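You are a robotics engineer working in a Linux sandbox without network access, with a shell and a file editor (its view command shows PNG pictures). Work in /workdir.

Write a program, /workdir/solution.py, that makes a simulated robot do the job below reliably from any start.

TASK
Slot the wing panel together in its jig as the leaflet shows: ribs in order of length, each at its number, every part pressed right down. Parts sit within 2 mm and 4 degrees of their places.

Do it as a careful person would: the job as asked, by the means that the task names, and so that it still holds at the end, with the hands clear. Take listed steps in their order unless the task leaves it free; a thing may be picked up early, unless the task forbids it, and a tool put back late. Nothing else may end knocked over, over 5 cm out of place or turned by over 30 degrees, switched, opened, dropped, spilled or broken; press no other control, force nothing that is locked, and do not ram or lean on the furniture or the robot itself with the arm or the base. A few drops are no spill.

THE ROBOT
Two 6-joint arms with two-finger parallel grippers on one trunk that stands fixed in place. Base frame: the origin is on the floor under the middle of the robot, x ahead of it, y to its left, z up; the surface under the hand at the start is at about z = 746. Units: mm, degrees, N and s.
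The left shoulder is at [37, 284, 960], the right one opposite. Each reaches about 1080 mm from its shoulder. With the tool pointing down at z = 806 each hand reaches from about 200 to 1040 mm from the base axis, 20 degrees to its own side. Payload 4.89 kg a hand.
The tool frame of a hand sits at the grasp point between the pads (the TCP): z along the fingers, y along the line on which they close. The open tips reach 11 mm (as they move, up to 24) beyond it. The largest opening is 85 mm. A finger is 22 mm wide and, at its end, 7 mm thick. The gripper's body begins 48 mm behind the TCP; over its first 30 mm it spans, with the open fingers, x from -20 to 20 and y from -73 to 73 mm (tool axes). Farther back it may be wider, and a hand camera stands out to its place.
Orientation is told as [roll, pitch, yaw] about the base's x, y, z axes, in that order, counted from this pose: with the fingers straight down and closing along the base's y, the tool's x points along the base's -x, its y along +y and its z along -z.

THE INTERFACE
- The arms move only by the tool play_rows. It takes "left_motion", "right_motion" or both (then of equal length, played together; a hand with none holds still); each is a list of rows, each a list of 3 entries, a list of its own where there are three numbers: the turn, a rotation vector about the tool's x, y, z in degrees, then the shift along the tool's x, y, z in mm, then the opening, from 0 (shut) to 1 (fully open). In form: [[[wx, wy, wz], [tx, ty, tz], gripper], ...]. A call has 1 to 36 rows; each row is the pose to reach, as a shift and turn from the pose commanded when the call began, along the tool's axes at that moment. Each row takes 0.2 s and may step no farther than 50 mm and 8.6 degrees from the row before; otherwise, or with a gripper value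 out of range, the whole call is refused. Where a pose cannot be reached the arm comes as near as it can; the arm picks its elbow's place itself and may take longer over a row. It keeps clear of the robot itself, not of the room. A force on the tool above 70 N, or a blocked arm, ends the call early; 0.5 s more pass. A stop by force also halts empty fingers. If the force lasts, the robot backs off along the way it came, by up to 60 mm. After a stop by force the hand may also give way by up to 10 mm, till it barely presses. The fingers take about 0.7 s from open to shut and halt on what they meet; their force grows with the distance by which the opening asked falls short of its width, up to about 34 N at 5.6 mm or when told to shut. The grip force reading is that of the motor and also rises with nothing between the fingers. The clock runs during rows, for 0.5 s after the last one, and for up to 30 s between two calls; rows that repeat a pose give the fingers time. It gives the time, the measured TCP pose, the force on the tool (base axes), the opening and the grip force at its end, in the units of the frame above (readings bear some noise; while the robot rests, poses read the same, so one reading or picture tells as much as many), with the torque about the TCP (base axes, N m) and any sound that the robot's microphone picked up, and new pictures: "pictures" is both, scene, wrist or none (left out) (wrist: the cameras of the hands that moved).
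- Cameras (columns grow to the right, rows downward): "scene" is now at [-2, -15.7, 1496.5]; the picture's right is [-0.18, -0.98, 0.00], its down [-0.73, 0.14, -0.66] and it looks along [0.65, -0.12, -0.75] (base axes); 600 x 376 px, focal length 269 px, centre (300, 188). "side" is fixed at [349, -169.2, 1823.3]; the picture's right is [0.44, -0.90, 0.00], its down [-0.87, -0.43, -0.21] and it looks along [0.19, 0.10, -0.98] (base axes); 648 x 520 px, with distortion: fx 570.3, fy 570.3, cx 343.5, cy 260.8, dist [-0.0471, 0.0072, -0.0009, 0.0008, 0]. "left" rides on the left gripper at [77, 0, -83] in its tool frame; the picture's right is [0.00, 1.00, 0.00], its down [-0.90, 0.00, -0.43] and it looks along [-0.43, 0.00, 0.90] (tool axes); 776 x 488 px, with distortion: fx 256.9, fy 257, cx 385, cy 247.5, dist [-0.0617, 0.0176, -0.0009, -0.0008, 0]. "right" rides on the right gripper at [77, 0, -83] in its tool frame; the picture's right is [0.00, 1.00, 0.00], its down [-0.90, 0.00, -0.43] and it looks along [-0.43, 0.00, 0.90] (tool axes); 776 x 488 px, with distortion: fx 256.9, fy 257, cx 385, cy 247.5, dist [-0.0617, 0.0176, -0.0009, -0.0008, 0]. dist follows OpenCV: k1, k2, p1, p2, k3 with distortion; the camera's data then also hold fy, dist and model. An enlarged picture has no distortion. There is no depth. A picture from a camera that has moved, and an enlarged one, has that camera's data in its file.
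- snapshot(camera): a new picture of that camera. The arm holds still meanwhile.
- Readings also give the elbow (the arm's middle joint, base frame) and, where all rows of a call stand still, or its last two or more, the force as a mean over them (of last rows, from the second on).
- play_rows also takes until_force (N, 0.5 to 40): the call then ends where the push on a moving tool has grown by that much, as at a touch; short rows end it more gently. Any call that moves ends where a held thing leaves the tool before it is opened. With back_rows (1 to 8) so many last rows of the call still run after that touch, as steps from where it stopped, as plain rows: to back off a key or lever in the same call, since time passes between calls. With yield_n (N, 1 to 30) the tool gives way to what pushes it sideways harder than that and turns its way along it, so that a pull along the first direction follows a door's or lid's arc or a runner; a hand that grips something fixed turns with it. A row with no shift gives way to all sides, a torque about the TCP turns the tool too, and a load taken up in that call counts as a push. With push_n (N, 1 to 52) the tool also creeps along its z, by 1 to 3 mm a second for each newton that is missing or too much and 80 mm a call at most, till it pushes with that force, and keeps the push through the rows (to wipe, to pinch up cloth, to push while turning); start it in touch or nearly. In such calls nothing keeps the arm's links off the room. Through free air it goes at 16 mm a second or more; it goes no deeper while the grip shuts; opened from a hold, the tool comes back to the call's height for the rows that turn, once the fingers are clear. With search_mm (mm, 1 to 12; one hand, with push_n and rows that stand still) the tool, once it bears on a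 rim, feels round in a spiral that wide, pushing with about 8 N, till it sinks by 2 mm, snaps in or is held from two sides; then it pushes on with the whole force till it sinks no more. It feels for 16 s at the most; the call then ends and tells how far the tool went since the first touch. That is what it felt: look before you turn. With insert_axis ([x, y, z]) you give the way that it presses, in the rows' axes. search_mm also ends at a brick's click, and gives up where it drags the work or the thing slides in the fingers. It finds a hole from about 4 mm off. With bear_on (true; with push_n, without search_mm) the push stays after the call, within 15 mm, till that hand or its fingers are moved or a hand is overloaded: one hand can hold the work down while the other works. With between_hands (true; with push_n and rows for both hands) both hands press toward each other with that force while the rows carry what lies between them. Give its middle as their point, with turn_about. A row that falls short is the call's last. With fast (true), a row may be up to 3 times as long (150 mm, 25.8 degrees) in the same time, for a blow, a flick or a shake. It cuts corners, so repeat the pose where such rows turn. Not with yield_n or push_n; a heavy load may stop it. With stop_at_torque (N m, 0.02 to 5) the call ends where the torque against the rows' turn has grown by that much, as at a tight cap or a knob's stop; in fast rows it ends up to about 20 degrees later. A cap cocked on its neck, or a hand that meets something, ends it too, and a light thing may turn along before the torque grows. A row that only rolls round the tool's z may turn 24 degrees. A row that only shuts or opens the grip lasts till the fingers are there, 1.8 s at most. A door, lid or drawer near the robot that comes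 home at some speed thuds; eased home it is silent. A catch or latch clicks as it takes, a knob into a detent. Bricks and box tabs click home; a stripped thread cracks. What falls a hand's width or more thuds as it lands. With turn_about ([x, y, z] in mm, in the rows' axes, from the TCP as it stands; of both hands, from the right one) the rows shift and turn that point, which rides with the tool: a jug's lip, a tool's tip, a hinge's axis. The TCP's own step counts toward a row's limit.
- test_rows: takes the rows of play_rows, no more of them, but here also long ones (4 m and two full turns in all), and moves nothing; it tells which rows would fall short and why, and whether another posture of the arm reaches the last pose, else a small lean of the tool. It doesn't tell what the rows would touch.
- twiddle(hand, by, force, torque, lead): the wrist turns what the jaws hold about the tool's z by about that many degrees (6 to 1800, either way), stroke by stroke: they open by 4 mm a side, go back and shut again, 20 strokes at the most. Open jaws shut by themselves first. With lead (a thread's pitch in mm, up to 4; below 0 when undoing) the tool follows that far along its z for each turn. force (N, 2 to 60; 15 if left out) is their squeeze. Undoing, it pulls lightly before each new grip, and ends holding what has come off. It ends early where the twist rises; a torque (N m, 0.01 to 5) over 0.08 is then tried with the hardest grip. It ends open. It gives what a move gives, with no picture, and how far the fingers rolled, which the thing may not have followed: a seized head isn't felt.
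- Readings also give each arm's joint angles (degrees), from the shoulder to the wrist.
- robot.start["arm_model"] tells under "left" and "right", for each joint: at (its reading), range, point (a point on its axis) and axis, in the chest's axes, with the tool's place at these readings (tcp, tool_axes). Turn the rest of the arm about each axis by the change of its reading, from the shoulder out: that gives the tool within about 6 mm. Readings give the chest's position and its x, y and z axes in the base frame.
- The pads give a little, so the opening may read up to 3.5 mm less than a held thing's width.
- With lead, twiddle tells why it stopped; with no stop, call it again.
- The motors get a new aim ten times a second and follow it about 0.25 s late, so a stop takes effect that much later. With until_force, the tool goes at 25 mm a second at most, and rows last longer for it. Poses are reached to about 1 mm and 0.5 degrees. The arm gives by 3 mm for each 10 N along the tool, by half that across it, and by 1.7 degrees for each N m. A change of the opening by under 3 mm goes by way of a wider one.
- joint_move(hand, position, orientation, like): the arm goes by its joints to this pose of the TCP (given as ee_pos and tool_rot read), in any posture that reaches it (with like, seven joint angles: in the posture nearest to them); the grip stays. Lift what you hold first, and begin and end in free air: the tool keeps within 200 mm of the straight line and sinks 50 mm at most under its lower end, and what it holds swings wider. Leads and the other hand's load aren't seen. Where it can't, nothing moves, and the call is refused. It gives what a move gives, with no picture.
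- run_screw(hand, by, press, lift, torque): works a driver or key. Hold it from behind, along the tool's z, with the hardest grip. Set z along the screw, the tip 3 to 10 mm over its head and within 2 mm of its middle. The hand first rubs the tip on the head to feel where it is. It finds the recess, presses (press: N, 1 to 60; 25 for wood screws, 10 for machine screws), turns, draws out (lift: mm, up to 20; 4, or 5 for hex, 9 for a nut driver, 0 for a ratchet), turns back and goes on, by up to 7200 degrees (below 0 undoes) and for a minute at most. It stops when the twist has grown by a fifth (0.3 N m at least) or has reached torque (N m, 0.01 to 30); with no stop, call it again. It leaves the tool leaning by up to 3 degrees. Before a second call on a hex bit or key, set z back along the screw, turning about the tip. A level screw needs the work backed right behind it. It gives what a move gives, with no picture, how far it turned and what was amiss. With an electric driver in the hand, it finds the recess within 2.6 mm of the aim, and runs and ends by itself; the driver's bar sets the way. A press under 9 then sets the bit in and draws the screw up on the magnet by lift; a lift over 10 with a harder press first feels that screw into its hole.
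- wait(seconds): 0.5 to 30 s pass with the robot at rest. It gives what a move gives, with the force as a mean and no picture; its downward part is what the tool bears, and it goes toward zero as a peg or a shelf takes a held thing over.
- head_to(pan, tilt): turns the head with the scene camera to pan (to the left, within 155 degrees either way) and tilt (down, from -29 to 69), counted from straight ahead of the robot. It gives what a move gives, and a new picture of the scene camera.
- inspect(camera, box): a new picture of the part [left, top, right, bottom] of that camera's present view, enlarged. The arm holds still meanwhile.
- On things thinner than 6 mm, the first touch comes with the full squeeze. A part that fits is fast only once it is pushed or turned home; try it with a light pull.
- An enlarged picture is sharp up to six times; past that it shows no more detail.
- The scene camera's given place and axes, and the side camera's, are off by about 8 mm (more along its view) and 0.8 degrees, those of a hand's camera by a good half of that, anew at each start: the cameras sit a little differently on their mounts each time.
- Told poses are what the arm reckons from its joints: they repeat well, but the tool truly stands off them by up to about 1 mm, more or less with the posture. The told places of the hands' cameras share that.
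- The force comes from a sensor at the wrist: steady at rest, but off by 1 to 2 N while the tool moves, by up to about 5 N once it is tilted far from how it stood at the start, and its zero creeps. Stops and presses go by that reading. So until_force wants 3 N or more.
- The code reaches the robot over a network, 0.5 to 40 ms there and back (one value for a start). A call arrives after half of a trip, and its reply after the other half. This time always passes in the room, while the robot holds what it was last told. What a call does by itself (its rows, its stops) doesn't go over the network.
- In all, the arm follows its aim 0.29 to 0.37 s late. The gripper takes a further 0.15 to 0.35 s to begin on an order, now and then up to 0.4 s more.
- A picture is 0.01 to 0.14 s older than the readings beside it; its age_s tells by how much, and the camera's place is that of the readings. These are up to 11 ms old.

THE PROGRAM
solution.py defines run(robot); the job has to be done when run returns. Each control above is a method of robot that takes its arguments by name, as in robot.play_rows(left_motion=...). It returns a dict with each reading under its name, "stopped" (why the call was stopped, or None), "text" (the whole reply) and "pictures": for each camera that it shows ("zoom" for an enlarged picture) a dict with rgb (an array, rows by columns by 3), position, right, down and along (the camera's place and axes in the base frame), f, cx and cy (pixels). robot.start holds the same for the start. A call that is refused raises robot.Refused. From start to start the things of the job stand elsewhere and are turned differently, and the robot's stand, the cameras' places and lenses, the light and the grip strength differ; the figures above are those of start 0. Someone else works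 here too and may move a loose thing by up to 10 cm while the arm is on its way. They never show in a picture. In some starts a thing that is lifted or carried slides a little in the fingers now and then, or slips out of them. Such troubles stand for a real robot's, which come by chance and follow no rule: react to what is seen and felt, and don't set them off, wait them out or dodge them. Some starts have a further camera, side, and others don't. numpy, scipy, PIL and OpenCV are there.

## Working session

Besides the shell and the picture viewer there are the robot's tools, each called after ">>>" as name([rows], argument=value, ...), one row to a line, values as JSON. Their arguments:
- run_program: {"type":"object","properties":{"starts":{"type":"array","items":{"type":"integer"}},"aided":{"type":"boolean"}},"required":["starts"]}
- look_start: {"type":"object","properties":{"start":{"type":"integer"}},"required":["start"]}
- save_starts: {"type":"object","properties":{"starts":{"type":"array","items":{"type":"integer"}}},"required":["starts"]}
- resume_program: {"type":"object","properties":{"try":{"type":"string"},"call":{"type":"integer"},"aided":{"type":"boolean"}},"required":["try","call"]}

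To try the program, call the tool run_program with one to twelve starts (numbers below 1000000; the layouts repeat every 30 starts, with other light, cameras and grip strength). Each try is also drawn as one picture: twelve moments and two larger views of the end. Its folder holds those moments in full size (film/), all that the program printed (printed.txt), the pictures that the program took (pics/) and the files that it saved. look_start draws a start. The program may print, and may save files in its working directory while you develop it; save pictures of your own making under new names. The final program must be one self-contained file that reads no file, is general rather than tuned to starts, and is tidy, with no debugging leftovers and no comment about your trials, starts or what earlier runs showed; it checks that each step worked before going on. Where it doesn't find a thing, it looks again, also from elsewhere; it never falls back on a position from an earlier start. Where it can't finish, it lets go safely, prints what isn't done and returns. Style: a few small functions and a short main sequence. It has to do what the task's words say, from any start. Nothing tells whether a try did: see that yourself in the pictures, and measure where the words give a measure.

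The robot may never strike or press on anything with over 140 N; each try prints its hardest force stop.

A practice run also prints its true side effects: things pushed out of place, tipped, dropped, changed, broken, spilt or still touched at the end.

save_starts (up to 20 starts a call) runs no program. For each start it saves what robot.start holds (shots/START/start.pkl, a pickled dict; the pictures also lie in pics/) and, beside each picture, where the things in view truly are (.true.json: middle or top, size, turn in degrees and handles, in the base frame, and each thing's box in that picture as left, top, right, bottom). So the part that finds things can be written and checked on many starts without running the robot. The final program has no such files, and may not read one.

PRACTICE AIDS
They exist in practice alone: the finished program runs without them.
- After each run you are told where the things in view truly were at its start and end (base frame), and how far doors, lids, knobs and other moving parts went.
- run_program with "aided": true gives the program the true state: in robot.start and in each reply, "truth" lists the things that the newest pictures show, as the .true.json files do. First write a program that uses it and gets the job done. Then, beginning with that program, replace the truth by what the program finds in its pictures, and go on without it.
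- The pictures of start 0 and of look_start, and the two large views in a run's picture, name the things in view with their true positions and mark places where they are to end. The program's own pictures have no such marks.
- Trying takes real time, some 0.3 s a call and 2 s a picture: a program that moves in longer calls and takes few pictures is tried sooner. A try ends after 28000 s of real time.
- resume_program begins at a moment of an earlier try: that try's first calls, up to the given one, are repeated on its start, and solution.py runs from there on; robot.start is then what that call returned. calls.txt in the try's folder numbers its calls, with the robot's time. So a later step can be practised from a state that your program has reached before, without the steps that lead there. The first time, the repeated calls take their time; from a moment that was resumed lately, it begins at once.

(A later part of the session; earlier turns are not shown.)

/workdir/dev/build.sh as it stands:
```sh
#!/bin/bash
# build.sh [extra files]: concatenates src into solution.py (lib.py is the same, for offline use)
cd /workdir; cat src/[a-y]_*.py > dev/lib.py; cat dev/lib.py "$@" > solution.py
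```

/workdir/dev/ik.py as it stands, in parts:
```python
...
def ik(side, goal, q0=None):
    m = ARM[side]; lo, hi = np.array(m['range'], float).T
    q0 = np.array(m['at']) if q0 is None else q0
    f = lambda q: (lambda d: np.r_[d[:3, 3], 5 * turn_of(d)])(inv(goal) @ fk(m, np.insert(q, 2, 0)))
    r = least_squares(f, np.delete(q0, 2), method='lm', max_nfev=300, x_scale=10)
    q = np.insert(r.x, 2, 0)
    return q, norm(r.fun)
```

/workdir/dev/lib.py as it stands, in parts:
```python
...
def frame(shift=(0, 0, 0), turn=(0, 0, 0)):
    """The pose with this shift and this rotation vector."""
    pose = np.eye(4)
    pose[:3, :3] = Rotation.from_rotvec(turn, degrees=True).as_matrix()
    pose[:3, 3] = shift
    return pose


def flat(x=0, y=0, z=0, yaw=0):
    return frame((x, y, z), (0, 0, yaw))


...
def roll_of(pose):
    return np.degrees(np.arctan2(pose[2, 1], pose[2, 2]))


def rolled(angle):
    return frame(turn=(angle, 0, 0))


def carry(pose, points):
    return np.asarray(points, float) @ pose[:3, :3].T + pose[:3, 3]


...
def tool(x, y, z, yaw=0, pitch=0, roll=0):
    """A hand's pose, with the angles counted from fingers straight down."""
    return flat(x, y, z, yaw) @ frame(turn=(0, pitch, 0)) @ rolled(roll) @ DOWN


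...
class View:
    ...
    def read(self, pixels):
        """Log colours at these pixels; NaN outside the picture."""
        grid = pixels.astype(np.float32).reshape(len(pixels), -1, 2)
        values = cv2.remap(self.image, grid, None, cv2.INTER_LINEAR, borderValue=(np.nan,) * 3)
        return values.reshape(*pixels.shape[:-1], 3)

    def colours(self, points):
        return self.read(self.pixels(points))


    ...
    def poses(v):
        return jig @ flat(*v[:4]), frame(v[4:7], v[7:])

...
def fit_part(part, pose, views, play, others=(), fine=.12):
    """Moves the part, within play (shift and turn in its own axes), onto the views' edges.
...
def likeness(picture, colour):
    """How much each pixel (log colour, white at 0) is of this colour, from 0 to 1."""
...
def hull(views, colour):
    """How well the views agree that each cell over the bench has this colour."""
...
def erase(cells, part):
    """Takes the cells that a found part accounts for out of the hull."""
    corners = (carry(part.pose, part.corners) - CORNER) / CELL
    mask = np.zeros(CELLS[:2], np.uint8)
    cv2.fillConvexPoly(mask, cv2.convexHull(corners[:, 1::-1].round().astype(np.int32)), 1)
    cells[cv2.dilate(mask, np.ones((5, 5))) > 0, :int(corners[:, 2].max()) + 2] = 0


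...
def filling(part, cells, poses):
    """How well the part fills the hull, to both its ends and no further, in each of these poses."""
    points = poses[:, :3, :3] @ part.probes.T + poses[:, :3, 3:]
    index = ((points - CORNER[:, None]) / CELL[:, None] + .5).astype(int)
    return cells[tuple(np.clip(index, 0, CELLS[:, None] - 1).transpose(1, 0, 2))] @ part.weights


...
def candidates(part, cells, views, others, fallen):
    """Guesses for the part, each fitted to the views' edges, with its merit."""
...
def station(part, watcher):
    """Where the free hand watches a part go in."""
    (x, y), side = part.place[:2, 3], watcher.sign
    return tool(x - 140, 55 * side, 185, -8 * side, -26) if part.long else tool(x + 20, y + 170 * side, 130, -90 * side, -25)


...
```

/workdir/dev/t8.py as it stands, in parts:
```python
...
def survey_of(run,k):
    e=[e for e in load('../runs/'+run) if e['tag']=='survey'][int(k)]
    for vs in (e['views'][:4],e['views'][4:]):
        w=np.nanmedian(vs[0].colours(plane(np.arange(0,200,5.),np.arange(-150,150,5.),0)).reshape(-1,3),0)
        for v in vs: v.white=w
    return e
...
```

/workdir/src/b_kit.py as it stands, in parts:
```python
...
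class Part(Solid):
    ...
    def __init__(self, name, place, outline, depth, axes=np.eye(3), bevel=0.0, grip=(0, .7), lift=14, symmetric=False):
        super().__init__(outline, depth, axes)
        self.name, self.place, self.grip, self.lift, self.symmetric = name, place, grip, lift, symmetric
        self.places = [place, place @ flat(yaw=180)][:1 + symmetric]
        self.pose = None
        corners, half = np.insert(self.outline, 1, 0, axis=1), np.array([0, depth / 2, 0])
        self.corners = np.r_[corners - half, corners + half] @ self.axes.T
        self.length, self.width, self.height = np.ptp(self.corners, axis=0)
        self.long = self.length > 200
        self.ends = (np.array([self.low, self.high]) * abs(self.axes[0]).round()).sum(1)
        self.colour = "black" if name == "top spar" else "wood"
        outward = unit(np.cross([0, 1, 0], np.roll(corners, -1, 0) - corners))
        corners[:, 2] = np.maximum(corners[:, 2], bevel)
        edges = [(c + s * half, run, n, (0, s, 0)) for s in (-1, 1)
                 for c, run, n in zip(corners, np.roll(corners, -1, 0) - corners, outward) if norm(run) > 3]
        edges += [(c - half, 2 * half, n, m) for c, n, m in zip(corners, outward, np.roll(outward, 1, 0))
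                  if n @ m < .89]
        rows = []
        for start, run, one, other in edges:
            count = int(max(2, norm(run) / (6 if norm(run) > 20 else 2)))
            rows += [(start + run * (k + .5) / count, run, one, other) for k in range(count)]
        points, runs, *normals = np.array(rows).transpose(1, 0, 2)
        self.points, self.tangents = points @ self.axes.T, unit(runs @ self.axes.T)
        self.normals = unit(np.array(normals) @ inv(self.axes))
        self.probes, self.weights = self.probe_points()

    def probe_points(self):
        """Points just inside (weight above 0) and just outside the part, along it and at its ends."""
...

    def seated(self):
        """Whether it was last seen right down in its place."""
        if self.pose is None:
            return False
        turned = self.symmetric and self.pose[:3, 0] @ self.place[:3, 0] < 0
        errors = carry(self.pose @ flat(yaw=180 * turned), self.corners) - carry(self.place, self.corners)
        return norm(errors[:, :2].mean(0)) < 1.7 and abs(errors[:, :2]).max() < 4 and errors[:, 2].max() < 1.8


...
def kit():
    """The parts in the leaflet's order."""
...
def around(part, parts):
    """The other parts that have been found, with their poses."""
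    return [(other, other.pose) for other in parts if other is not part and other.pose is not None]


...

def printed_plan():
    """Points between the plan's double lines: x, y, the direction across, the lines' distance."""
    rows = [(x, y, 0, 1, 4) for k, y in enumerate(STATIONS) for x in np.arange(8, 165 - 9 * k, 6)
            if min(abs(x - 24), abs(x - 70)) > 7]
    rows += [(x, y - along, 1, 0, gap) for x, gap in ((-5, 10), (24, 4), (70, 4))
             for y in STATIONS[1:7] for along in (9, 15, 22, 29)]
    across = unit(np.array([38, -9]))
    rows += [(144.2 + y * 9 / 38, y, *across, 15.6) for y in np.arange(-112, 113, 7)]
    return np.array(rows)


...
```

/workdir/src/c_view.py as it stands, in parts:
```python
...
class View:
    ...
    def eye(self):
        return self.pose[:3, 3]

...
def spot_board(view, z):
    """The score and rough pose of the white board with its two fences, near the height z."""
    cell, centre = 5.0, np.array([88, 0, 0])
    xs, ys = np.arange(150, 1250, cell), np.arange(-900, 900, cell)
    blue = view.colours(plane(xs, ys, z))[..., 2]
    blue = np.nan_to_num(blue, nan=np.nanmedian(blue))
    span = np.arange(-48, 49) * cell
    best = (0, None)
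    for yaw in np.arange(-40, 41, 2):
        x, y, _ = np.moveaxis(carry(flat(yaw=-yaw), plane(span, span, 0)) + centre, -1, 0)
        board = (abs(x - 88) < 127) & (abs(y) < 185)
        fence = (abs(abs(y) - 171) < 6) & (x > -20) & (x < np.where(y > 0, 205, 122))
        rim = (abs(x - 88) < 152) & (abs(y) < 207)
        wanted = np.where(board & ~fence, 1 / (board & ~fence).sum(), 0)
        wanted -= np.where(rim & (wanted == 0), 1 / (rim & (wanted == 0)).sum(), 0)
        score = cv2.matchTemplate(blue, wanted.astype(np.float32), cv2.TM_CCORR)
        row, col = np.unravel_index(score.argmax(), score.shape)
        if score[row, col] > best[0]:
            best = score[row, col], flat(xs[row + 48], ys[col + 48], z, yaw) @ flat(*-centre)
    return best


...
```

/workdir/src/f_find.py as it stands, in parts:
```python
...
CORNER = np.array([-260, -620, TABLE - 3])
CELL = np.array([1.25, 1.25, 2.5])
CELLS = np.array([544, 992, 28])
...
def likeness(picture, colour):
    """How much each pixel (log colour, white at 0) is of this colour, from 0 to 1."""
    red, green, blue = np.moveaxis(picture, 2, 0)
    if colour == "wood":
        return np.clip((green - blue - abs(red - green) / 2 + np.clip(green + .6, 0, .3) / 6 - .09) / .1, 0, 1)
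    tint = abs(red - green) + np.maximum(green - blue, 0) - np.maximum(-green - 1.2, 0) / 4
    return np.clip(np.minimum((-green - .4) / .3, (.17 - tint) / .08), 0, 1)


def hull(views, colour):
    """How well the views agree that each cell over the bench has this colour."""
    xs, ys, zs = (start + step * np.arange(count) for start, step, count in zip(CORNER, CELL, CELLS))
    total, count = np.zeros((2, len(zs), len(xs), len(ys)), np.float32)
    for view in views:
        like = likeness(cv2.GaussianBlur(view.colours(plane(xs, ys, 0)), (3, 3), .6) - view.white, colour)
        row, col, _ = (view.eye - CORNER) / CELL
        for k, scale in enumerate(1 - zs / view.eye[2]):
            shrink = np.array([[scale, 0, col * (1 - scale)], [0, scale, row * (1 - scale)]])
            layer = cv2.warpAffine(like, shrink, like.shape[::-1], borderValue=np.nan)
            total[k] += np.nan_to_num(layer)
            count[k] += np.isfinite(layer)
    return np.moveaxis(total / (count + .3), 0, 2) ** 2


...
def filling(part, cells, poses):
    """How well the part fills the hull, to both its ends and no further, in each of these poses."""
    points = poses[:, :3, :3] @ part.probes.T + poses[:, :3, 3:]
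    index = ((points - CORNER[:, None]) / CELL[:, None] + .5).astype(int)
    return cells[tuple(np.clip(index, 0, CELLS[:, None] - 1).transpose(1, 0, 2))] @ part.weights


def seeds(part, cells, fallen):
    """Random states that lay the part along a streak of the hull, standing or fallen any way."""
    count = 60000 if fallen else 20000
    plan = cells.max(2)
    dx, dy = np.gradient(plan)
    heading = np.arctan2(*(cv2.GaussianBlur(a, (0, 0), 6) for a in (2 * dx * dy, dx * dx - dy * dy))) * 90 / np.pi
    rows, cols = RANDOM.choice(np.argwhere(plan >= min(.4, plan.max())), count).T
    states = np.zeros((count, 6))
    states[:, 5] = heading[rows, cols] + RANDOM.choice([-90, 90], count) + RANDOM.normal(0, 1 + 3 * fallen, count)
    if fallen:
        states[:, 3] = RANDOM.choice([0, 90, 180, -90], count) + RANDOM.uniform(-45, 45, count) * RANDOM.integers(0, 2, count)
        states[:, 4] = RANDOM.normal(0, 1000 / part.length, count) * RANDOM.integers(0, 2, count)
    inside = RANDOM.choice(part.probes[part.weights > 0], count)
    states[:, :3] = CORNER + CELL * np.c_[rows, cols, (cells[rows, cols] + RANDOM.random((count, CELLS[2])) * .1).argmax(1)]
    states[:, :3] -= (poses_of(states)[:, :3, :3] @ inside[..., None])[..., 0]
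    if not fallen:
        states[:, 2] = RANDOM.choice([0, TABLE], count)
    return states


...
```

```bash
cd /workdir; ls -la --time-style=full-iso runs/023_start1/pics | grep png | awk 'NR%12==1{print $7,$9}' | cut -c1-8,19- | head -40; head -14 runs/023_start14/calls.txt; ls runs/023_start14/pics; du -sh runs; df -h /workdir | tail -1
```

```text
00:00:00 000_left.png
00:00:00 014_left.png
00:00:00 051_right.png
00:00:00 102_zoom.png
00:00:00 145_right.png
00:00:00 194_zoom.png
00:00:00 246_zoom.png
00:00:00 295_zoom.png
00:00:00 332_zoom.png
00:00:00 380_zoom.png
00:00:00 419_zoom.png
00:00:00 453_zoom.png
00:00:00 503_zoom.png
00:00:00 536_right.png
00:00:00 577_zoom.png
00:00:00 627_zoom.png
00:00:00 659_zoom.png
00:00:00 700_zoom.png
00:00:00 742_right.png
00:00:00 800_zoom.png
00:00:00 848_zoom.png
00:00:00 875_zoom.png
1 2.1 s play_rows
2 3.8 s play_rows
3 8.3 s play_rows
4 12.5 s play_rows
5 16.7 s play_rows
6 21.4 s play_rows
7 24.5 s play_rows
8 26.2 s play_rows
9 28.9 s play_rows
10 31.7 s play_rows
11 33.4 s play_rows
12 36.2 s play_rows
13 39.0 s play_rows
14 40.7 s play_rows
000_left.json
000_left.png
000_right.json
000_right.png
000_scene.json
000_scene.png
000_side.json
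000_side.png
001_right.json
001_right.png
002_right.json
002_right.png
003_right.json
003_right.png
005_right.json
005_right.png
006_right.json
006_right.png
009_left.json
009_left.png
011_left.json
011_left.png
012_left.json
012_left.png
013_left.json
013_left.png
015_left.json
015_left.png
016_left.json
016_left.png
017_left.json
017_left.png
019_left.json
019_left.png
020_left.json
020_left.png
021_left.json
021_left.png
023_left.json
023_left.png
024_left.json
024_left.png
025_left.json
025_left.png
027_left.json
027_left.png
028_left.json
028_left.png
029_left.json
029_left.png
031_left.json
031_left.png
032_left.json
032_left.png
033_left.json
033_left.png
035_left.json
035_left.png
036_left.json
036_left.png
037_left.json
037_left.png
039_left.json
039_left.png
040_left.json
040_left.png
041_left.json
041_left.png
043_left.json
043_left.png
044_left.json
044_left.png
045_left.json
045_left.png
047_left.json
047_left.png
048_left.json
048_left.png
049_left.json
049_left.png
051_left.json
051_left.png
052_left.json
052_left.png
053_left.json
053_left.png
055_left.json
055_left.png
056_left.json
056_left.png
057_left.json
057_left.png
059_left.json
059_left.png
060_left.json
060_left.png
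061_left.json
061_left.png
063_left.json
063_left.png
064_left.json
064_left.png
2.1G	runs
/dev/vda        252G  3.6G   78G   5% /
```

```bash
cd /workdir; cat dev/ik.py; cat dev/t5.py; cat dev/t10.py dev/t8.py dev/t4.py dev/show.py
```

```text
import pickle, json
ARM = pickle.load(open('/workdir/shots/0/start.pkl', 'rb'))['arm_model']
def fk(m, q):
    T = np.eye(4)
    for p, ax, at, a in zip(np.array(m['point']), np.array(m['axis']), m['at'], q):
        T = T @ frame(p) @ frame(turn=ax * (a - at)) @ frame(-p)
    E = np.eye(4); E[:3, :3] = np.transpose(m['tool_axes']); E[:3, 3] = m['tcp']
    return frame((0, 0, 960)) @ T @ E
def ik(side, goal, q0=None):
    m = ARM[side]; lo, hi = np.array(m['range'], float).T
    q0 = np.array(m['at']) if q0 is None else q0
    f = lambda q: (lambda d: np.r_[d[:3, 3], 5 * turn_of(d)])(inv(goal) @ fk(m, np.insert(q, 2, 0)))
    r = least_squares(f, np.delete(q0, 2), method='lm', max_nfev=300, x_scale=10)
    q = np.insert(r.x, 2, 0)
    return q, norm(r.fun)
exec(open('/workdir/dev/lib.py').read()); exec(open('/workdir/dev/ik.py').read())
K=kit()
P=[('left','cal0',tool(130,0,190))]+[(s,f'cal{t}',tool(90,0,110,*t)) for s in ('left','right') for t in [(0,-20,0),(100,0,20),(0,15,0),(-100,0,-20)]]
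P+=[('left','stationTE',station(K[3])),('left','stationmain',station(K[0])),('right','station1',station(K[4])),('left','rib9',tool(47,-152,32)),('left','rib9up',tool(47,-152,95)),
 ('right','TE',tool(144,0,25,77)),('right','TEup',tool(144,0,95,77)),('right','main',tool(24,0,95,90)),('right','LEloose',tool(200,-450,200)),('left','rest',tool(-40,400,220)),('right','rest',tool(-40,-400,220)),
 ('left','s150',tool(190,150,330,0,15)),('left','s150b',tool(95,150,345)),('left','s150c',tool(60,150,300,0,-8)),('left','s300',tool(95,300,345)),('left','s300b',tool(190,300,330,0,15)),('left','s450',tool(190,450,330,0,15)),
 ('right','s0',tool(95,0,345)),('right','s0b',tool(190,0,330,0,15)),('right','s150',tool(95,150,345)),('right','s-150',tool(190,-150,330,0,15)),('right','s-450',tool(190,-450,330,0,15))]
for s,n,p in P:
    out=[]
    for o in ((640,-180),(640,-30),(590,20),(540,-180),(540,20)):
        q,e=ik(s,flat(*o,752)@p); out.append('%4.0f'%q[3] if e<1 else '!%3.0f'%e)
    print('%-5s %-18s'%(s,n),*out)
__name__='x'; exec(open('/workdir/dev/t8.py').read())
for run,k in zip(sys.argv[1::2],sys.argv[2::2]):
  e=survey_of(run,k); t=time.time(); parts=kit()
  for p in parts:
      p.pose=e['truth'][p.name][0] if p.name in e['truth'] else None
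      if not p.seated(): p.pose=None
  lost=[p for p in parts if p.pose is None]
  find_parts(parts,e['views']); print(run,k,'%.0fs'%(time.time()-t),'min merit %.2f'%min(getattr(p,'merit',0) for p in lost))
  for p in lost:
      if p.pose is None: print(' LOST',p.name); continue
      T,tilt,ft=e['truth'][p.name]; d=p6(inv(T)@p.pose)
      if abs(d[:3]).max()>2.5 or tilt>1 or (abs(d[3:]).max()>2 and not p.symmetric): print(' ',p.name,'%.2f'%p.merit,p.pose[:3,3],Rotation.from_matrix(p.pose[:3,:3]).as_euler('xyz',degrees=True),'true',T[:3,3],tilt,ft)
exec(open('/workdir/dev/lib.py').read()); exec(open('/workdir/dev/dbg.py').read())
import sys
def survey_of(run,k):
    e=[e for e in load('../runs/'+run) if e['tag']=='survey'][int(k)]
    for vs in (e['views'][:4],e['views'][4:]):
        w=np.nanmedian(vs[0].colours(plane(np.arange(0,200,5.),np.arange(-150,150,5.),0)).reshape(-1,3),0)
        for v in vs: v.white=w
    return e
if __name__=='__main__':
  e=survey_of(*sys.argv[1:3]); t=time.time()
  H={f:hull(e['views'],f) for f in (wooden,black)}; print(time.time()-t)
  for part in kit():
    T=e['truth'][part.name][0]; t=time.time()
    G=guesses(part,H[black if part.name=='top spar' else wooden])
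    print(part.name,'%.1fs'%(time.time()-t),' | '.join('%.2f %s'%(s,np.round(p6(inv(T)@p)[[0,1,2,5]]).astype(int)) for s,p in G[:4]))
exec(open('/workdir/dev/lib.py').read()); exec(open('/workdir/dev/dbg.py').read())
import sys
run,k=sys.argv[1],int(sys.argv[2])
e=[e for e in load('../runs/'+run) if e['tag']=='survey'][k]
ims=[np.clip(np.exp(v.image)-12,0,255).astype(np.uint8)[...,::-1] for v in e['views']]
if len(ims)%2: ims.append(ims[0]*0)
cv2.imwrite('/workdir/pics/s.png',np.vstack([np.hstack(ims[i:i+2]) for i in range(0,len(ims),2)]))
for n,(p,t,f) in e['truth'].items(): print(n,p[:3,3],round(yaw_of(p),1),t,f)
for v in e['views']: print(v.eye, v.pose[:3,2])
import sys
exec(open('/workdir/dev/lib.py').read()); exec(open('/workdir/dev/dbg.py').read())
L=load(sys.argv[1]); K={p.name:p for p in kit()}
ims=[]
for pat in sys.argv[2:]:
    for i,e in enumerate(L):
        if e['tag']==pat or str(i)==pat:
            n=[k for k in K if e['tag'].startswith(k)]
            for v in e['views']:
                im=draw(v,[(K[n[0]],e['pose'])] if n and e.get('pose') is not None else [])
                im=cv2.resize(im,(970,610),interpolation=cv2.INTER_AREA); cv2.putText(im,f"{i} {e['tag']}",(5,20),0,.7,(0,255,255),2); ims.append(im)
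if len(ims)%2: ims.append(ims[0]*0)
cv2.imwrite('/workdir/pics/s.png',np.vstack([np.hstack(ims[i:i+2]) for i in range(0,len(ims),2)]))
```

```bash
cd /workdir/dev; time python t4.py 023_start1 3 | tail -8
```

```text
rib 3 [45.57 76.02  0.03] 0.0 0 [752.0, 780.0]
[-59.2   -3.32 396.66] [ 0.44  0.01 -0.9 ]
[  30.19 -153.05  397.77] [ 0.44  0.01 -0.9 ]
[ -59.97 -302.14  397.16] [ 0.44  0.01 -0.9 ]
[  30.39 -453.79  397.15] [ 0.44  0.01 -0.9 ]
[ 30.45 152.07 409.75] [ 0.43  0.   -0.9 ]
[-60.24 302.76 409.85] [ 0.43  0.   -0.9 ]
[ 31.38 452.37 409.16] [ 0.43  0.   -0.9 ]
real	0m3.174s
user	0m2.230s
sys	0m0.987s
```

View /workdir/pics/s.png

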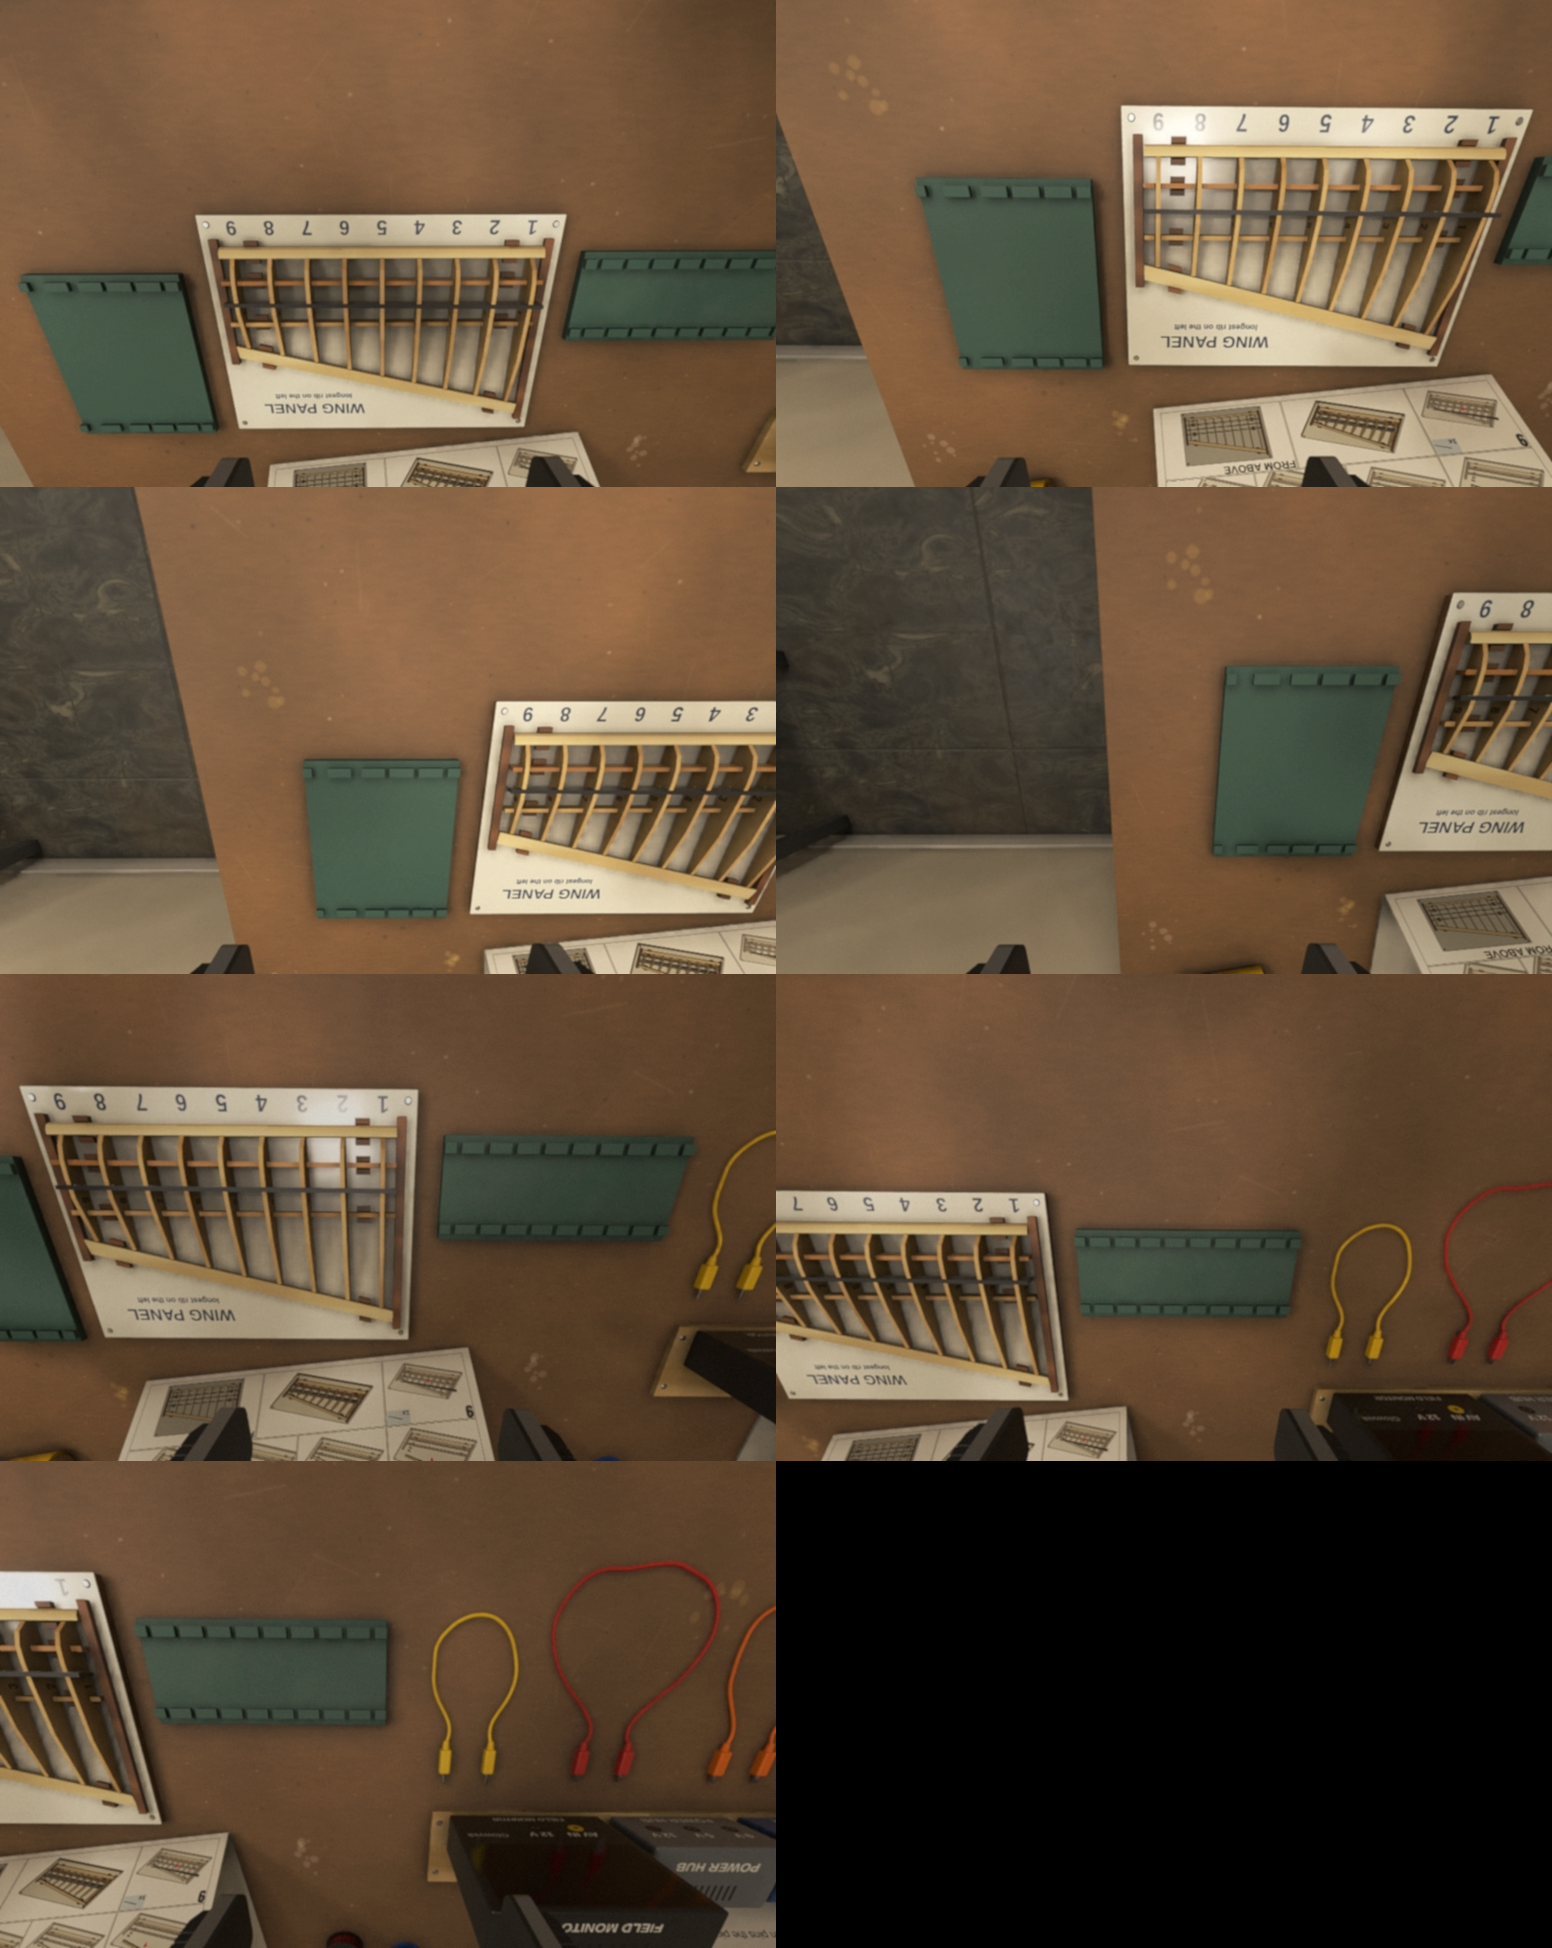

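```bash
cd /workdir
cd dev; python t4.py 019_start25 4 | head -14; python - <<'E'
import cv2
im=cv2.imread('/workdir/pics/s.png'); print(im.shape)
cv2.imwrite('/workdir/pics/s2.png', cv2.resize(im[976:1464+488,:], None, fx=1, fy=1))
E
```

```text
rib 4 [45.34 38.92  0.65] 0.0 0 [752.0, 779.0]
rib 8 [  45.43 -113.08    0.65] 0.0 0 [752.0, 775.0]
rib 1 [ 45.78 152.92   0.65] 0.0 0 [752.0, 782.0]
rib 6 [ 45.38 -37.08   0.65] 0.0 0 [752.0, 777.0]
rib 9 [  45.95 -151.08    0.65] 0.0 0 [752.0, 774.0]
rib 3 [ 42.76 199.37 -11.35] 1.0 72 [740.0, 752.0]
rib 7 [ 45.9  -75.08   0.65] 0.0 0 [752.0, 776.0]
rib 2 [ 45.3  114.92   0.65] 0.0 0 [752.0, 781.0]
rib 5 [45.86  0.92  0.65] 0.0 0 [752.0, 778.0]
main spar [23.96  0.91  0.65] -90.0 0 [752.0, 770.0]
rear spar [69.96  0.93  0.65] -90.0 0 [752.0, 765.0]
top spar [45.96  0.92 11.65] 90.0 0 [763.0, 783.0]
leading edge [-5.04  0.89  0.65] 90.0 0 [752.0, 764.0]
trailing edge [143.96  -0.03   0.65] 77.0 0 [752.0, 760.0]
(1948, 1552, 3)
```

View /workdir/pics/s2.png

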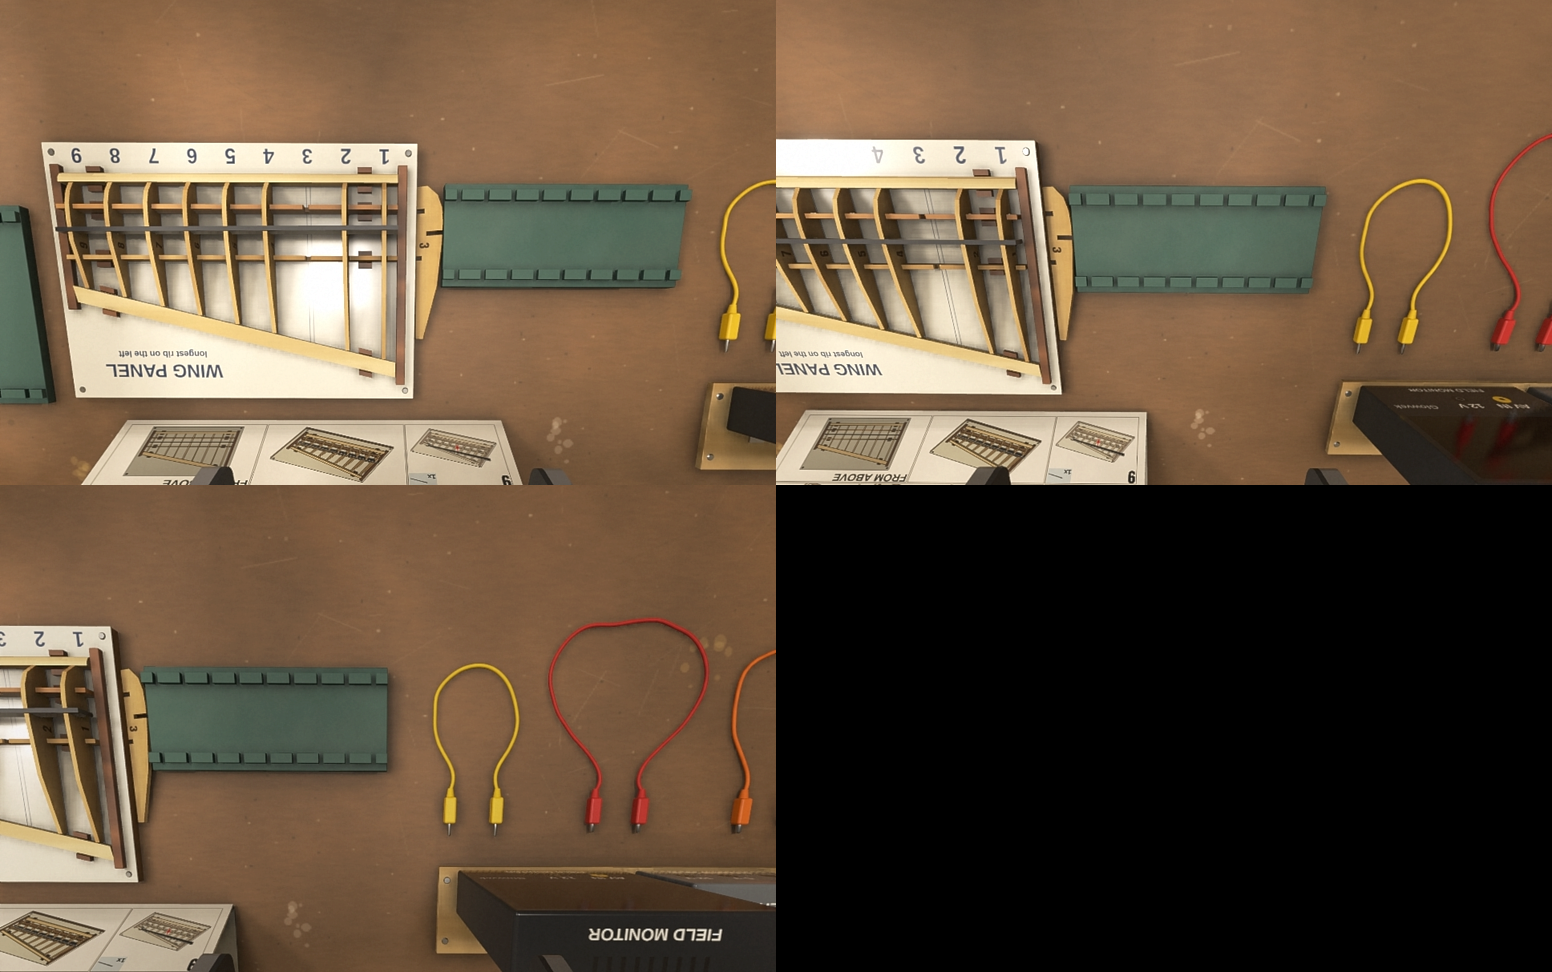

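```bash
cd /workdir/dev; cat > t11.py <<'E'
__name__='x'; exec(open('/workdir/dev/t8.py').read())
e=survey_of('019_start25',4); parts=kit(); K={p.name:p for p in parts}
for p in parts:
    p.pose=e['truth'][p.name][0] if p.name!='rib 3' else None
part=K['rib 3']; views=e['views']
H=hull(views,'wood')
for p in parts:
    if p.pose is not None and p.colour=='wood': erase(H,p)
T=flat(42.7,187,-9.5,1)@rolled(-72)
pose,s,en=fit_part(part,T,views,(5,2,2,12,1.3,1.3),around(part,parts),fine=.4)
print('true fit',pose[:3,3],roll_of(pose),s,en,'fill',filling(part,H,np.array([T,pose])))
t=time.time()
for m,_,p in candidates(part,H,views,around(part,parts),True): print('%.2f'%m,p[:3,3],Rotation.from_matrix(p[:3,:3]).as_euler('xyz',degrees=True),filling(part,H,p[None]))
print(time.time()-t)
cv2.imwrite('/workdir/pics/s.png',(H.max(2)*255).astype(np.uint8))
E
python t11.py
```

```text
true fit [ 42.68 185.34  -9.18] -73.57023236008469 0.7725118483412322 0.7784256559766763 fill [0.26 0.23]
0.80 [ 37.18 524.03 -38.32] [158.85 -22.13   5.22] [0.12]
0.94 [ 50.06 527.78 -24.87] [50.74  1.9   3.79] [0.11]
0.94 [ 44.61 531.84 -11.51] [78.51 -3.88 -0.56] [0.25]
0.83 [ 41.7  523.72 -11.79] [149.58  -4.56  -0.4 ] [0.44]
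0.85 [ 43.06 532.06  -5.23] [94.66 -2.18 -1.14] [0.35]
0.86 [ 43.13 526.94  -3.97] [153.57   2.3   -0.75] [0.16]
0.84 [ 52.19 525.93 -24.12] [44.93 -4.99  3.51] [0.01]
0.71 [105.3  531.68  16.94] [-173.66   -3.12  163.47] [0.42]
0.64 [116.89 549.17  -5.4 ] [ 102.57    1.51 -153.78] [0.28]
2.896029472351074
```

View /workdir/pics/s.png

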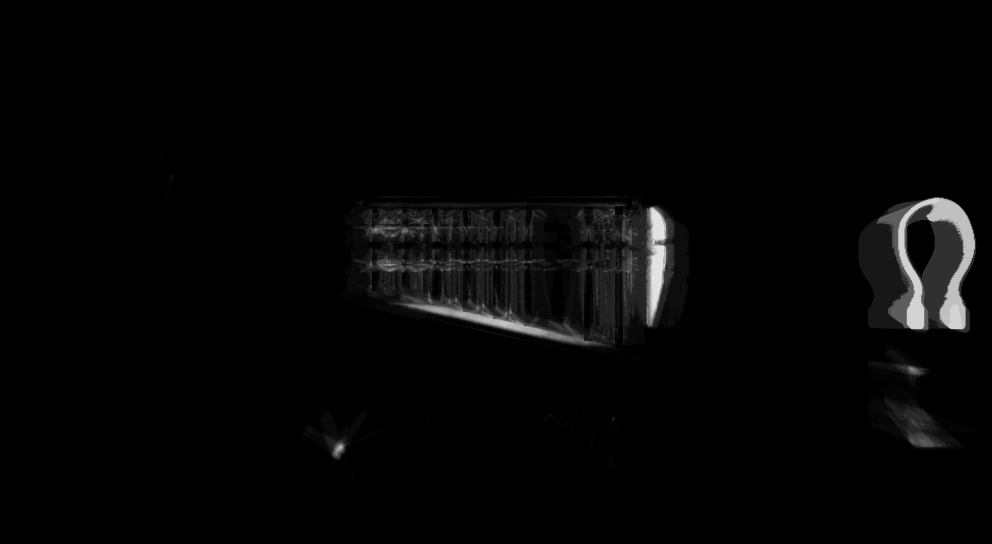

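```bash
cd /workdir; python - <<'E'
import re
s=open('src/b_kit.py').read()
old=s[s.index("        self.probes, self.weights = self.probe_points()"):s.index("    def seated(self):")]
new='''        self.inside, self.outside, self.outward = self.probes()

    def probes(self):
        """Points just inside and just outside the part, and the ways out. The last two are at its ends."""
        lengthwise = np.flatnonzero(abs(self.tangents[:, 0]) > .8)
        chosen = lengthwise[np.linspace(0, len(lengthwise) - 1, 37).astype(int)]
        one, other = self.normals[:, chosen]
        inside = self.points[chosen] - (one + other) * 1.3
        ends, out = np.array([[x, 0, 5] for x in self.ends]), np.array([[-3, 0, 0], [3, 0, 0]])
        return np.r_[inside, ends - out], np.r_[inside + 5 * one, inside + 5 * other, ends + out], np.r_[one, other]

'''
s=s.replace(old,new); open('src/b_kit.py','w').write(s)
s=open('src/f_find.py').read()
old=s[s.index("    points = poses[:, :3, :3] @ part.probes.T"):s.index("def seeds(")]
new='''    def read(points):
        index = ((poses[:, :3, :3] @ points.T + poses[:, :3, 3:] - CORNER[:, None]) / CELL[:, None] + .5).astype(int)
        return cells[tuple(np.clip(index, 0, CELLS[:, None] - 1).transpose(1, 0, 2))]

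    inside, outside = read(part.inside), read(part.outside)
    sideways = 1.15 - (poses[:, 2, :3] @ part.outward.T) ** 2
    ends = (inside[:, -2:] - outside[:, -2:]).mean(1)
    return inside[:, :-2].mean(1) - np.average(outside[:, :-2], 1, sideways) + .4 * ends


'''
s=s.replace(old,new).replace("RANDOM.choice(part.probes[part.weights > 0], count)","RANDOM.choice(part.inside, count)")
open('src/f_find.py','w').write(s)
E
dev/build.sh dev/dbg.py; cd dev; python t11.py; cat t9.py
```

```text
true fit [ 42.68 185.34  -9.18] -73.57023236008469 0.7725118483412322 0.7784256559766763 fill [0.33 0.33]
0.80 [ 45.57 531.64 -14.44] [75.41  3.07  1.29] [0.3]
0.92 [ 43.04 532.09  -5.12] [94.97 -2.   -1.07] [0.45]
0.87 [ 44.49 566.07  -7.09] [-112.87   -0.53    1.99] [0.11]
0.87 [ 46.28 526.35 -35.32] [154.8  -19.56   6.03] [-0.16]
0.82 [ 45.18 524.83 -44.62] [156.08 -16.28   6.39] [0.23]
0.86 [103.54 530.86 -37.79] [  -6.47   -0.79 -174.86] [0.48]
0.65 [120.62 550.68 -11.59] [  89.42   -0.09 -151.95] [0.32]
0.85 [106.67 529.2  -47.56] [   0.8     1.08 -175.44] [0.5]
0.79 [ 35.33 535.01 -31.92] [ 64.77 -17.39  -3.26] [0.27]
2.6955888271331787
__name__='x'; exec(open('/workdir/dev/t8.py').read())
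for run in sys.argv[1:]:
  e=survey_of(run,0); t=time.time()
  H={f:hull(e['views'],f) for f in (wooden,black)}
  for part in kit():
    T=e['truth'][part.name][0]; t=time.time()
    G=guesses(part,H[black if part.name=='top spar' else wooden]); R=[]
    for s,p in G:
        p,a,b=fit_part(part,p,e['views'],(5,2,0,0,0,200/part.length),fine=.4)
        d=p6(inv(T)@p); ok=abs(d[:3]).max()<3.5 and (abs(d[5])<3 or part.symmetric)
        R.append((s+a+b/2,s,a,b,ok,np.round(d[[0,1,2,5]]).astype(int).tolist()))
    R.sort(reverse=True)
    print('%-9s'%part.name[:9],'%.1fs'%(time.time()-t),' | '.join('%.2f %.2f %.2f %s'%(s,a,b,'OK' if ok else d) for _,s,a,b,ok,d in R[:3]))
```

```bash
cd /workdir/dev; cat >> t11.py <<'E'
def rd(pts):
    i=((carry(pose,pts)-CORNER)/CELL+.5).astype(int); return H[tuple(np.clip(i,0,CELLS-1).T)]
np.set_printoptions(precision=1)
print(np.c_[part.inside,rd(part.inside)][::2].T)
P=carry(pose,[[30,2,12],[30,2,20],[30,2,3]])
for v in views: print(v.eye, (v.colours(P)-v.white).round(2).tolist(), likeness((v.colours(P)-v.white)[None],'wood'))
E
python t11.py | tail -12
```

```text
2.76528263092041
[[-41.9  -9.4  29.3  73.2  97.9  54.   11.   -5.9 -20.4 -34.5  -9.4  29.3  73.2 104.1  60.3  17.1  -5.9 -20.4 -34.5 104.6]
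 [ -0.7  -0.7  -0.7  -0.7  -0.7  -0.7  -0.7  -0.7  -0.7  -0.7   0.7   0.7   0.7   0.7   0.7   0.7   0.7   0.7   0.7   0. ]
 [  2.3   2.3   2.3   2.3   9.7  20.9  25.8  26.6  25.8  21.5   2.3   2.3   2.3   8.   19.3  25.2  26.6  25.8  21.5   5. ]
 [  0.    0.    0.    0.    0.3   0.6   0.6   0.8   0.6   0.6   0.    0.1   0.1   0.3   0.6   0.7   0.7   0.7   0.4   0.1]]
[ 21.9  -5.4 418.8] [[0.1899999976158142, 0.11999999731779099, -0.10000000149011612], [0.20999999344348907, 0.14000000059604645, -0.10000000149011612], [0.18000000715255737, 0.20000000298023224, 0.25999999046325684]] [[1. 1. 0.]]
[ 136.  -150.3  420.1] [[0.09000000357627869, 0.029999999329447746, -0.17000000178813934], [0.10999999940395355, 0.029999999329447746, -0.20000000298023224], [0.09000000357627869, 0.15000000596046448, 0.2800000011920929]] [[1. 1. 0.]]
[  24.3 -306.1  419.2] [[nan, nan, nan], [nan, nan, nan], [nan, nan, nan]] [[nan nan nan]]
[ 140.5 -455.8  419.4] [[nan, nan, nan], [nan, nan, nan], [nan, nan, nan]] [[nan nan nan]]
[138.5 150.4 427.9] [[0.05999999865889549, -0.019999999552965164, -0.20999999344348907], [0.05999999865889549, -0.029999999329447746, -0.25999999046325684], [-0.2199999988079071, -0.33000001311302185, -0.46000000834465027]] [[1.  1.  0.3]]
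[ 20.8 301.3 426.5] [[0.0, -0.10000000149011612, -0.3100000023841858], [-0.0, -0.11999999731779099, -0.3499999940395355], [-0.1899999976158142, -0.3199999928474426, -0.4699999988079071]] [[1.  1.  0.5]]
[140.1 450.5 428.6] [[-0.07000000029802322, -0.18000000715255737, -0.38999998569488525], [-0.14000000059604645, -0.23000000417232513, -0.3700000047683716], [-0.15000000596046448, -0.23999999463558197, -0.4099999964237213]] [[1.  0.6 0.8]]
```

```bash
cd /workdir; python - <<'E'
s=open('src/b_kit.py').read()
old=s[s.index("        ends, out = np.array([[x, 0, 5]"):s.index("    def seated(self):")]
new='''        core = inside[inside[:, 2] > 3] * (1, .5, .55)
        ends, out = np.array([[x, 0, 5] for x in self.ends]), np.array([[-3, 0, 0], [3, 0, 0]])
        return np.r_[inside, core, ends - out], np.r_[inside + 5 * one, inside + 5 * other, ends + out], np.r_[one, other]

'''
s=s.replace(old,new); open('src/b_kit.py','w').write(s)
s=open('src/f_find.py').read()
s=s.replace('''        return np.clip((green - blue - abs(red - green) / 2 + np.clip(green + .6, 0, .3) / 6 - .09) / .1, 0, 1)
''','''        yellow = green - blue - abs(red - green) / 2 + np.clip(green + .6, 0, .3) / 6
        return np.clip(np.minimum(yellow - .09, .8 - yellow) / .1, 0, 1)
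''')
s=s.replace('''        row, col, _ = (view.eye - CORNER) / CELL
        for k, scale in enumerate(1 - zs / view.eye[2]):
            shrink = np.array([[scale, 0, col * (1 - scale)], [0, scale, row * (1 - scale)]])
            layer = cv2.warpAffine(like, shrink, like.shape[::-1], borderValue=np.nan)
''','''        beside = np.where(over_board(xs[:, None], ys), np.nan, like)
        row, col, _ = (view.eye - CORNER) / CELL
        for k, scale in list(enumerate(1 - zs / view.eye[2]))[1:]:
            shrink = np.array([[scale, 0, col * (1 - scale)], [0, scale, row * (1 - scale)]])
            layer = cv2.warpAffine(beside if scale > 1 else like, shrink, like.shape[::-1], borderValue=np.nan)
''')
open('src/f_find.py','w').write(s)
s=open('src/b_kit.py').read()
s=s.replace('''def printed_plan():''','''def over_board(x, y):
    return (abs(x - 88) < 127) & (abs(y) < 185)


def printed_plan():''')
open('src/b_kit.py','w').write(s)
s=open('src/c_view.py').read()
s=s.replace("board = (abs(x - 88) < 127) & (abs(y) < 185)","board = over_board(x, y)")
open('src/c_view.py','w').write(s)
E
dev/build.sh dev/dbg.py; cd dev; python t11.py | head -12
```

```text
true fit [ 42.68 185.34  -9.18] -73.57023236008469 0.7725118483412322 0.7784256559766763 fill [0.51 0.44]
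1.71 [ 42.44 186.06 -10.27] [-69.93   0.07   0.43] [0.45]
1.34 [ 42.35 186.96  -6.69] [-87.13  -0.14  -0.41] [0.51]
0.89 [102.27 183.22  -2.69] [ 84.35   0.44 172.62] [0.32]
0.70 [ 39.7  521.8   -7.51] [99.38 -2.63  5.29] [-0.03]
0.96 [103.92 181.41  -8.66] [ 83.56  -0.56 175.27] [0.42]
1.22 [ 42.69 185.86   4.67] [-110.48    1.42   -0.16] [0.49]
1.10 [104.57 186.06 -13.33] [  29.31    0.33 -179.64] [0.05]
1.03 [ 30.83 183.38  -5.14] [-84.78  -1.08   3.51] [0.49]
1.05 [ 42.13 196.32 -14.99] [-35.75   1.12  -2.48] [0.33]
3.7435760498046875
[[-41.9  -9.4  29.3  73.2  97.9  54.   11.   -5.9 -20.4 -34.5  -9.4  29.3  73.2 104.1  60.3  17.1  -5.9 -20.4 -34.5  97.9  54.   11.   -5.9 -20.4 -34.5  79.1  35.7
```

```bash
cd /workdir/dev; cat > t5.py <<'E'
exec(open('/workdir/dev/lib.py').read()); exec(open('/workdir/dev/ik.py').read())
K=kit()
class W: 
    def __init__(s,sign): s.sign=sign
P=[]
for s,g in (('left',1),('right',-1)):
    P+=[(s,'first',tool(100,50*g,190))]+[(s,f'cal{t}',tool(60,50*g,110,*t)) for t in [(0,-20,0),(100,0,20),(0,15,0),(-100,0,-20),(100,0,-20),(-100,0,20),(100,0,0),(-100,0,0),(100,-15,0),(-100,-15,0)]]
    P+=[(s,'st '+K[k].name,station(K[k],W(g))) for k in (0,3,4,12)]
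    P+=[(s,f'look{y}',tool(110 if y%300 else 20,y,320)) for y in (0,150*g,300*g,450*g,-150*g)]
for s,n,p in P:
    out=[]
    for o in ((640,-180),(640,-80),(640,-30),(590,20),(540,-180),(540,20)):
        q,e=ik(s,flat(*o,752)@p); out.append('%4.0f'%q[3] if e<1 else '!%3.0f'%e)
    print('%-5s %-22s'%(s,n),*out, (p@frame((0,0,-200)))[:2,3].round())
E
python t5.py
```

```text
left  first                    26   50   58   75   55   84 [100.  50.]
left  cal(0, -20, 0)           67   82   88  102   82  109 [-8. 50.]
left  cal(100, 0, 20)          17   45   54   71   53   81 [127.  62.]
left  cal(0, 15, 0)            23   49   57   74   55   84 [112.  50.]
left  cal(-100, 0, -20)      !  8   39   48   68   46   78 [127.  38.]
left  cal(100, 0, -20)         64   80   87  100   80  107 [-7. 38.]
left  cal(-100, 0, 20)         69   84   90  103   85  110 [-7. 62.]
left  cal(100, 0, 0)           48   66   73   87   69   96 [60. 50.]
left  cal(-100, 0, 0)          48   66   73   88   69   96 [60. 50.]
left  cal(100, -15, 0)         24   52   61   78   53   87 [69. -1.]
left  cal(-100, -15, 0)        58   72   78   92   78  100 [ 69. 101.]
left  st main spar             94  109  115  126  103  131 [-203.   67.]
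left  st trailing edge         79   94   99  112   92  118 [-83.  67.]
left  st rib 1                 91   94   95  104  109  112 [ 66. 407.]
left  st rib 9                 61   74   80   93   80  102 [ 66. 103.]
left  look0                  !  1   44   54   70   44   78 [20.  0.]
left  look150                  26   47   53   69   56   78 [110. 150.]
left  look300                  72   80   82   92   88  100 [ 20. 300.]
left  look450                  65   68   68   78   84   87 [110. 450.]
left  look-150               !118 ! 68 ! 45   10 ! 73   34 [ 110. -150.]
right first                    78   71   66   71   97   80 [100. -50.]
right cal(0, -20, 0)          107  100   95   97  122  105 [ -8. -50.]
right cal(100, 0, 20)          71   63   57   63   92   73 [127. -38.]
right cal(0, 15, 0)            77   70   65   70   96   79 [112. -50.]
right cal(-100, 0, -20)        73   66   61   67   93   77 [127. -62.]
right cal(100, 0, -20)        107  101   96   99  123  106 [ -7. -62.]
right cal(-100, 0, 20)        106   98   93   96  121  103 [ -7. -38.]
right cal(100, 0, 0)           91   84   79   83  108   91 [ 60. -50.]
right cal(-100, 0, 0)          91   84   79   83  108   91 [ 60. -50.]
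right cal(100, -15, 0)         92   87   83   88  110   97 [  69. -101.]
right cal(-100, -15, 0)        85   76   70   73  102   81 [69.  1.]
right st main spar            134  126  121  121  146  126 [-203.  -67.]
right st trailing edge        117  110  106  107  131  114 [-83. -67.]
right st rib 1                 93   89   85   90  111   98 [  66. -103.]
right st rib 9                 89   93   94  104  106  112 [  66. -407.]
right look0                    77   68   62   65   93   73 [20.  0.]
right look-150                 67   62   59   65   86   75 [ 110. -150.]
right look-300                 85   85   84   91  100   98 [  20. -300.]
right look-450                 61   66   68   78   81   87 [ 110. -450.]
right look150                  40    5 ! 20 ! 16   64   19 [110. 150.]
```

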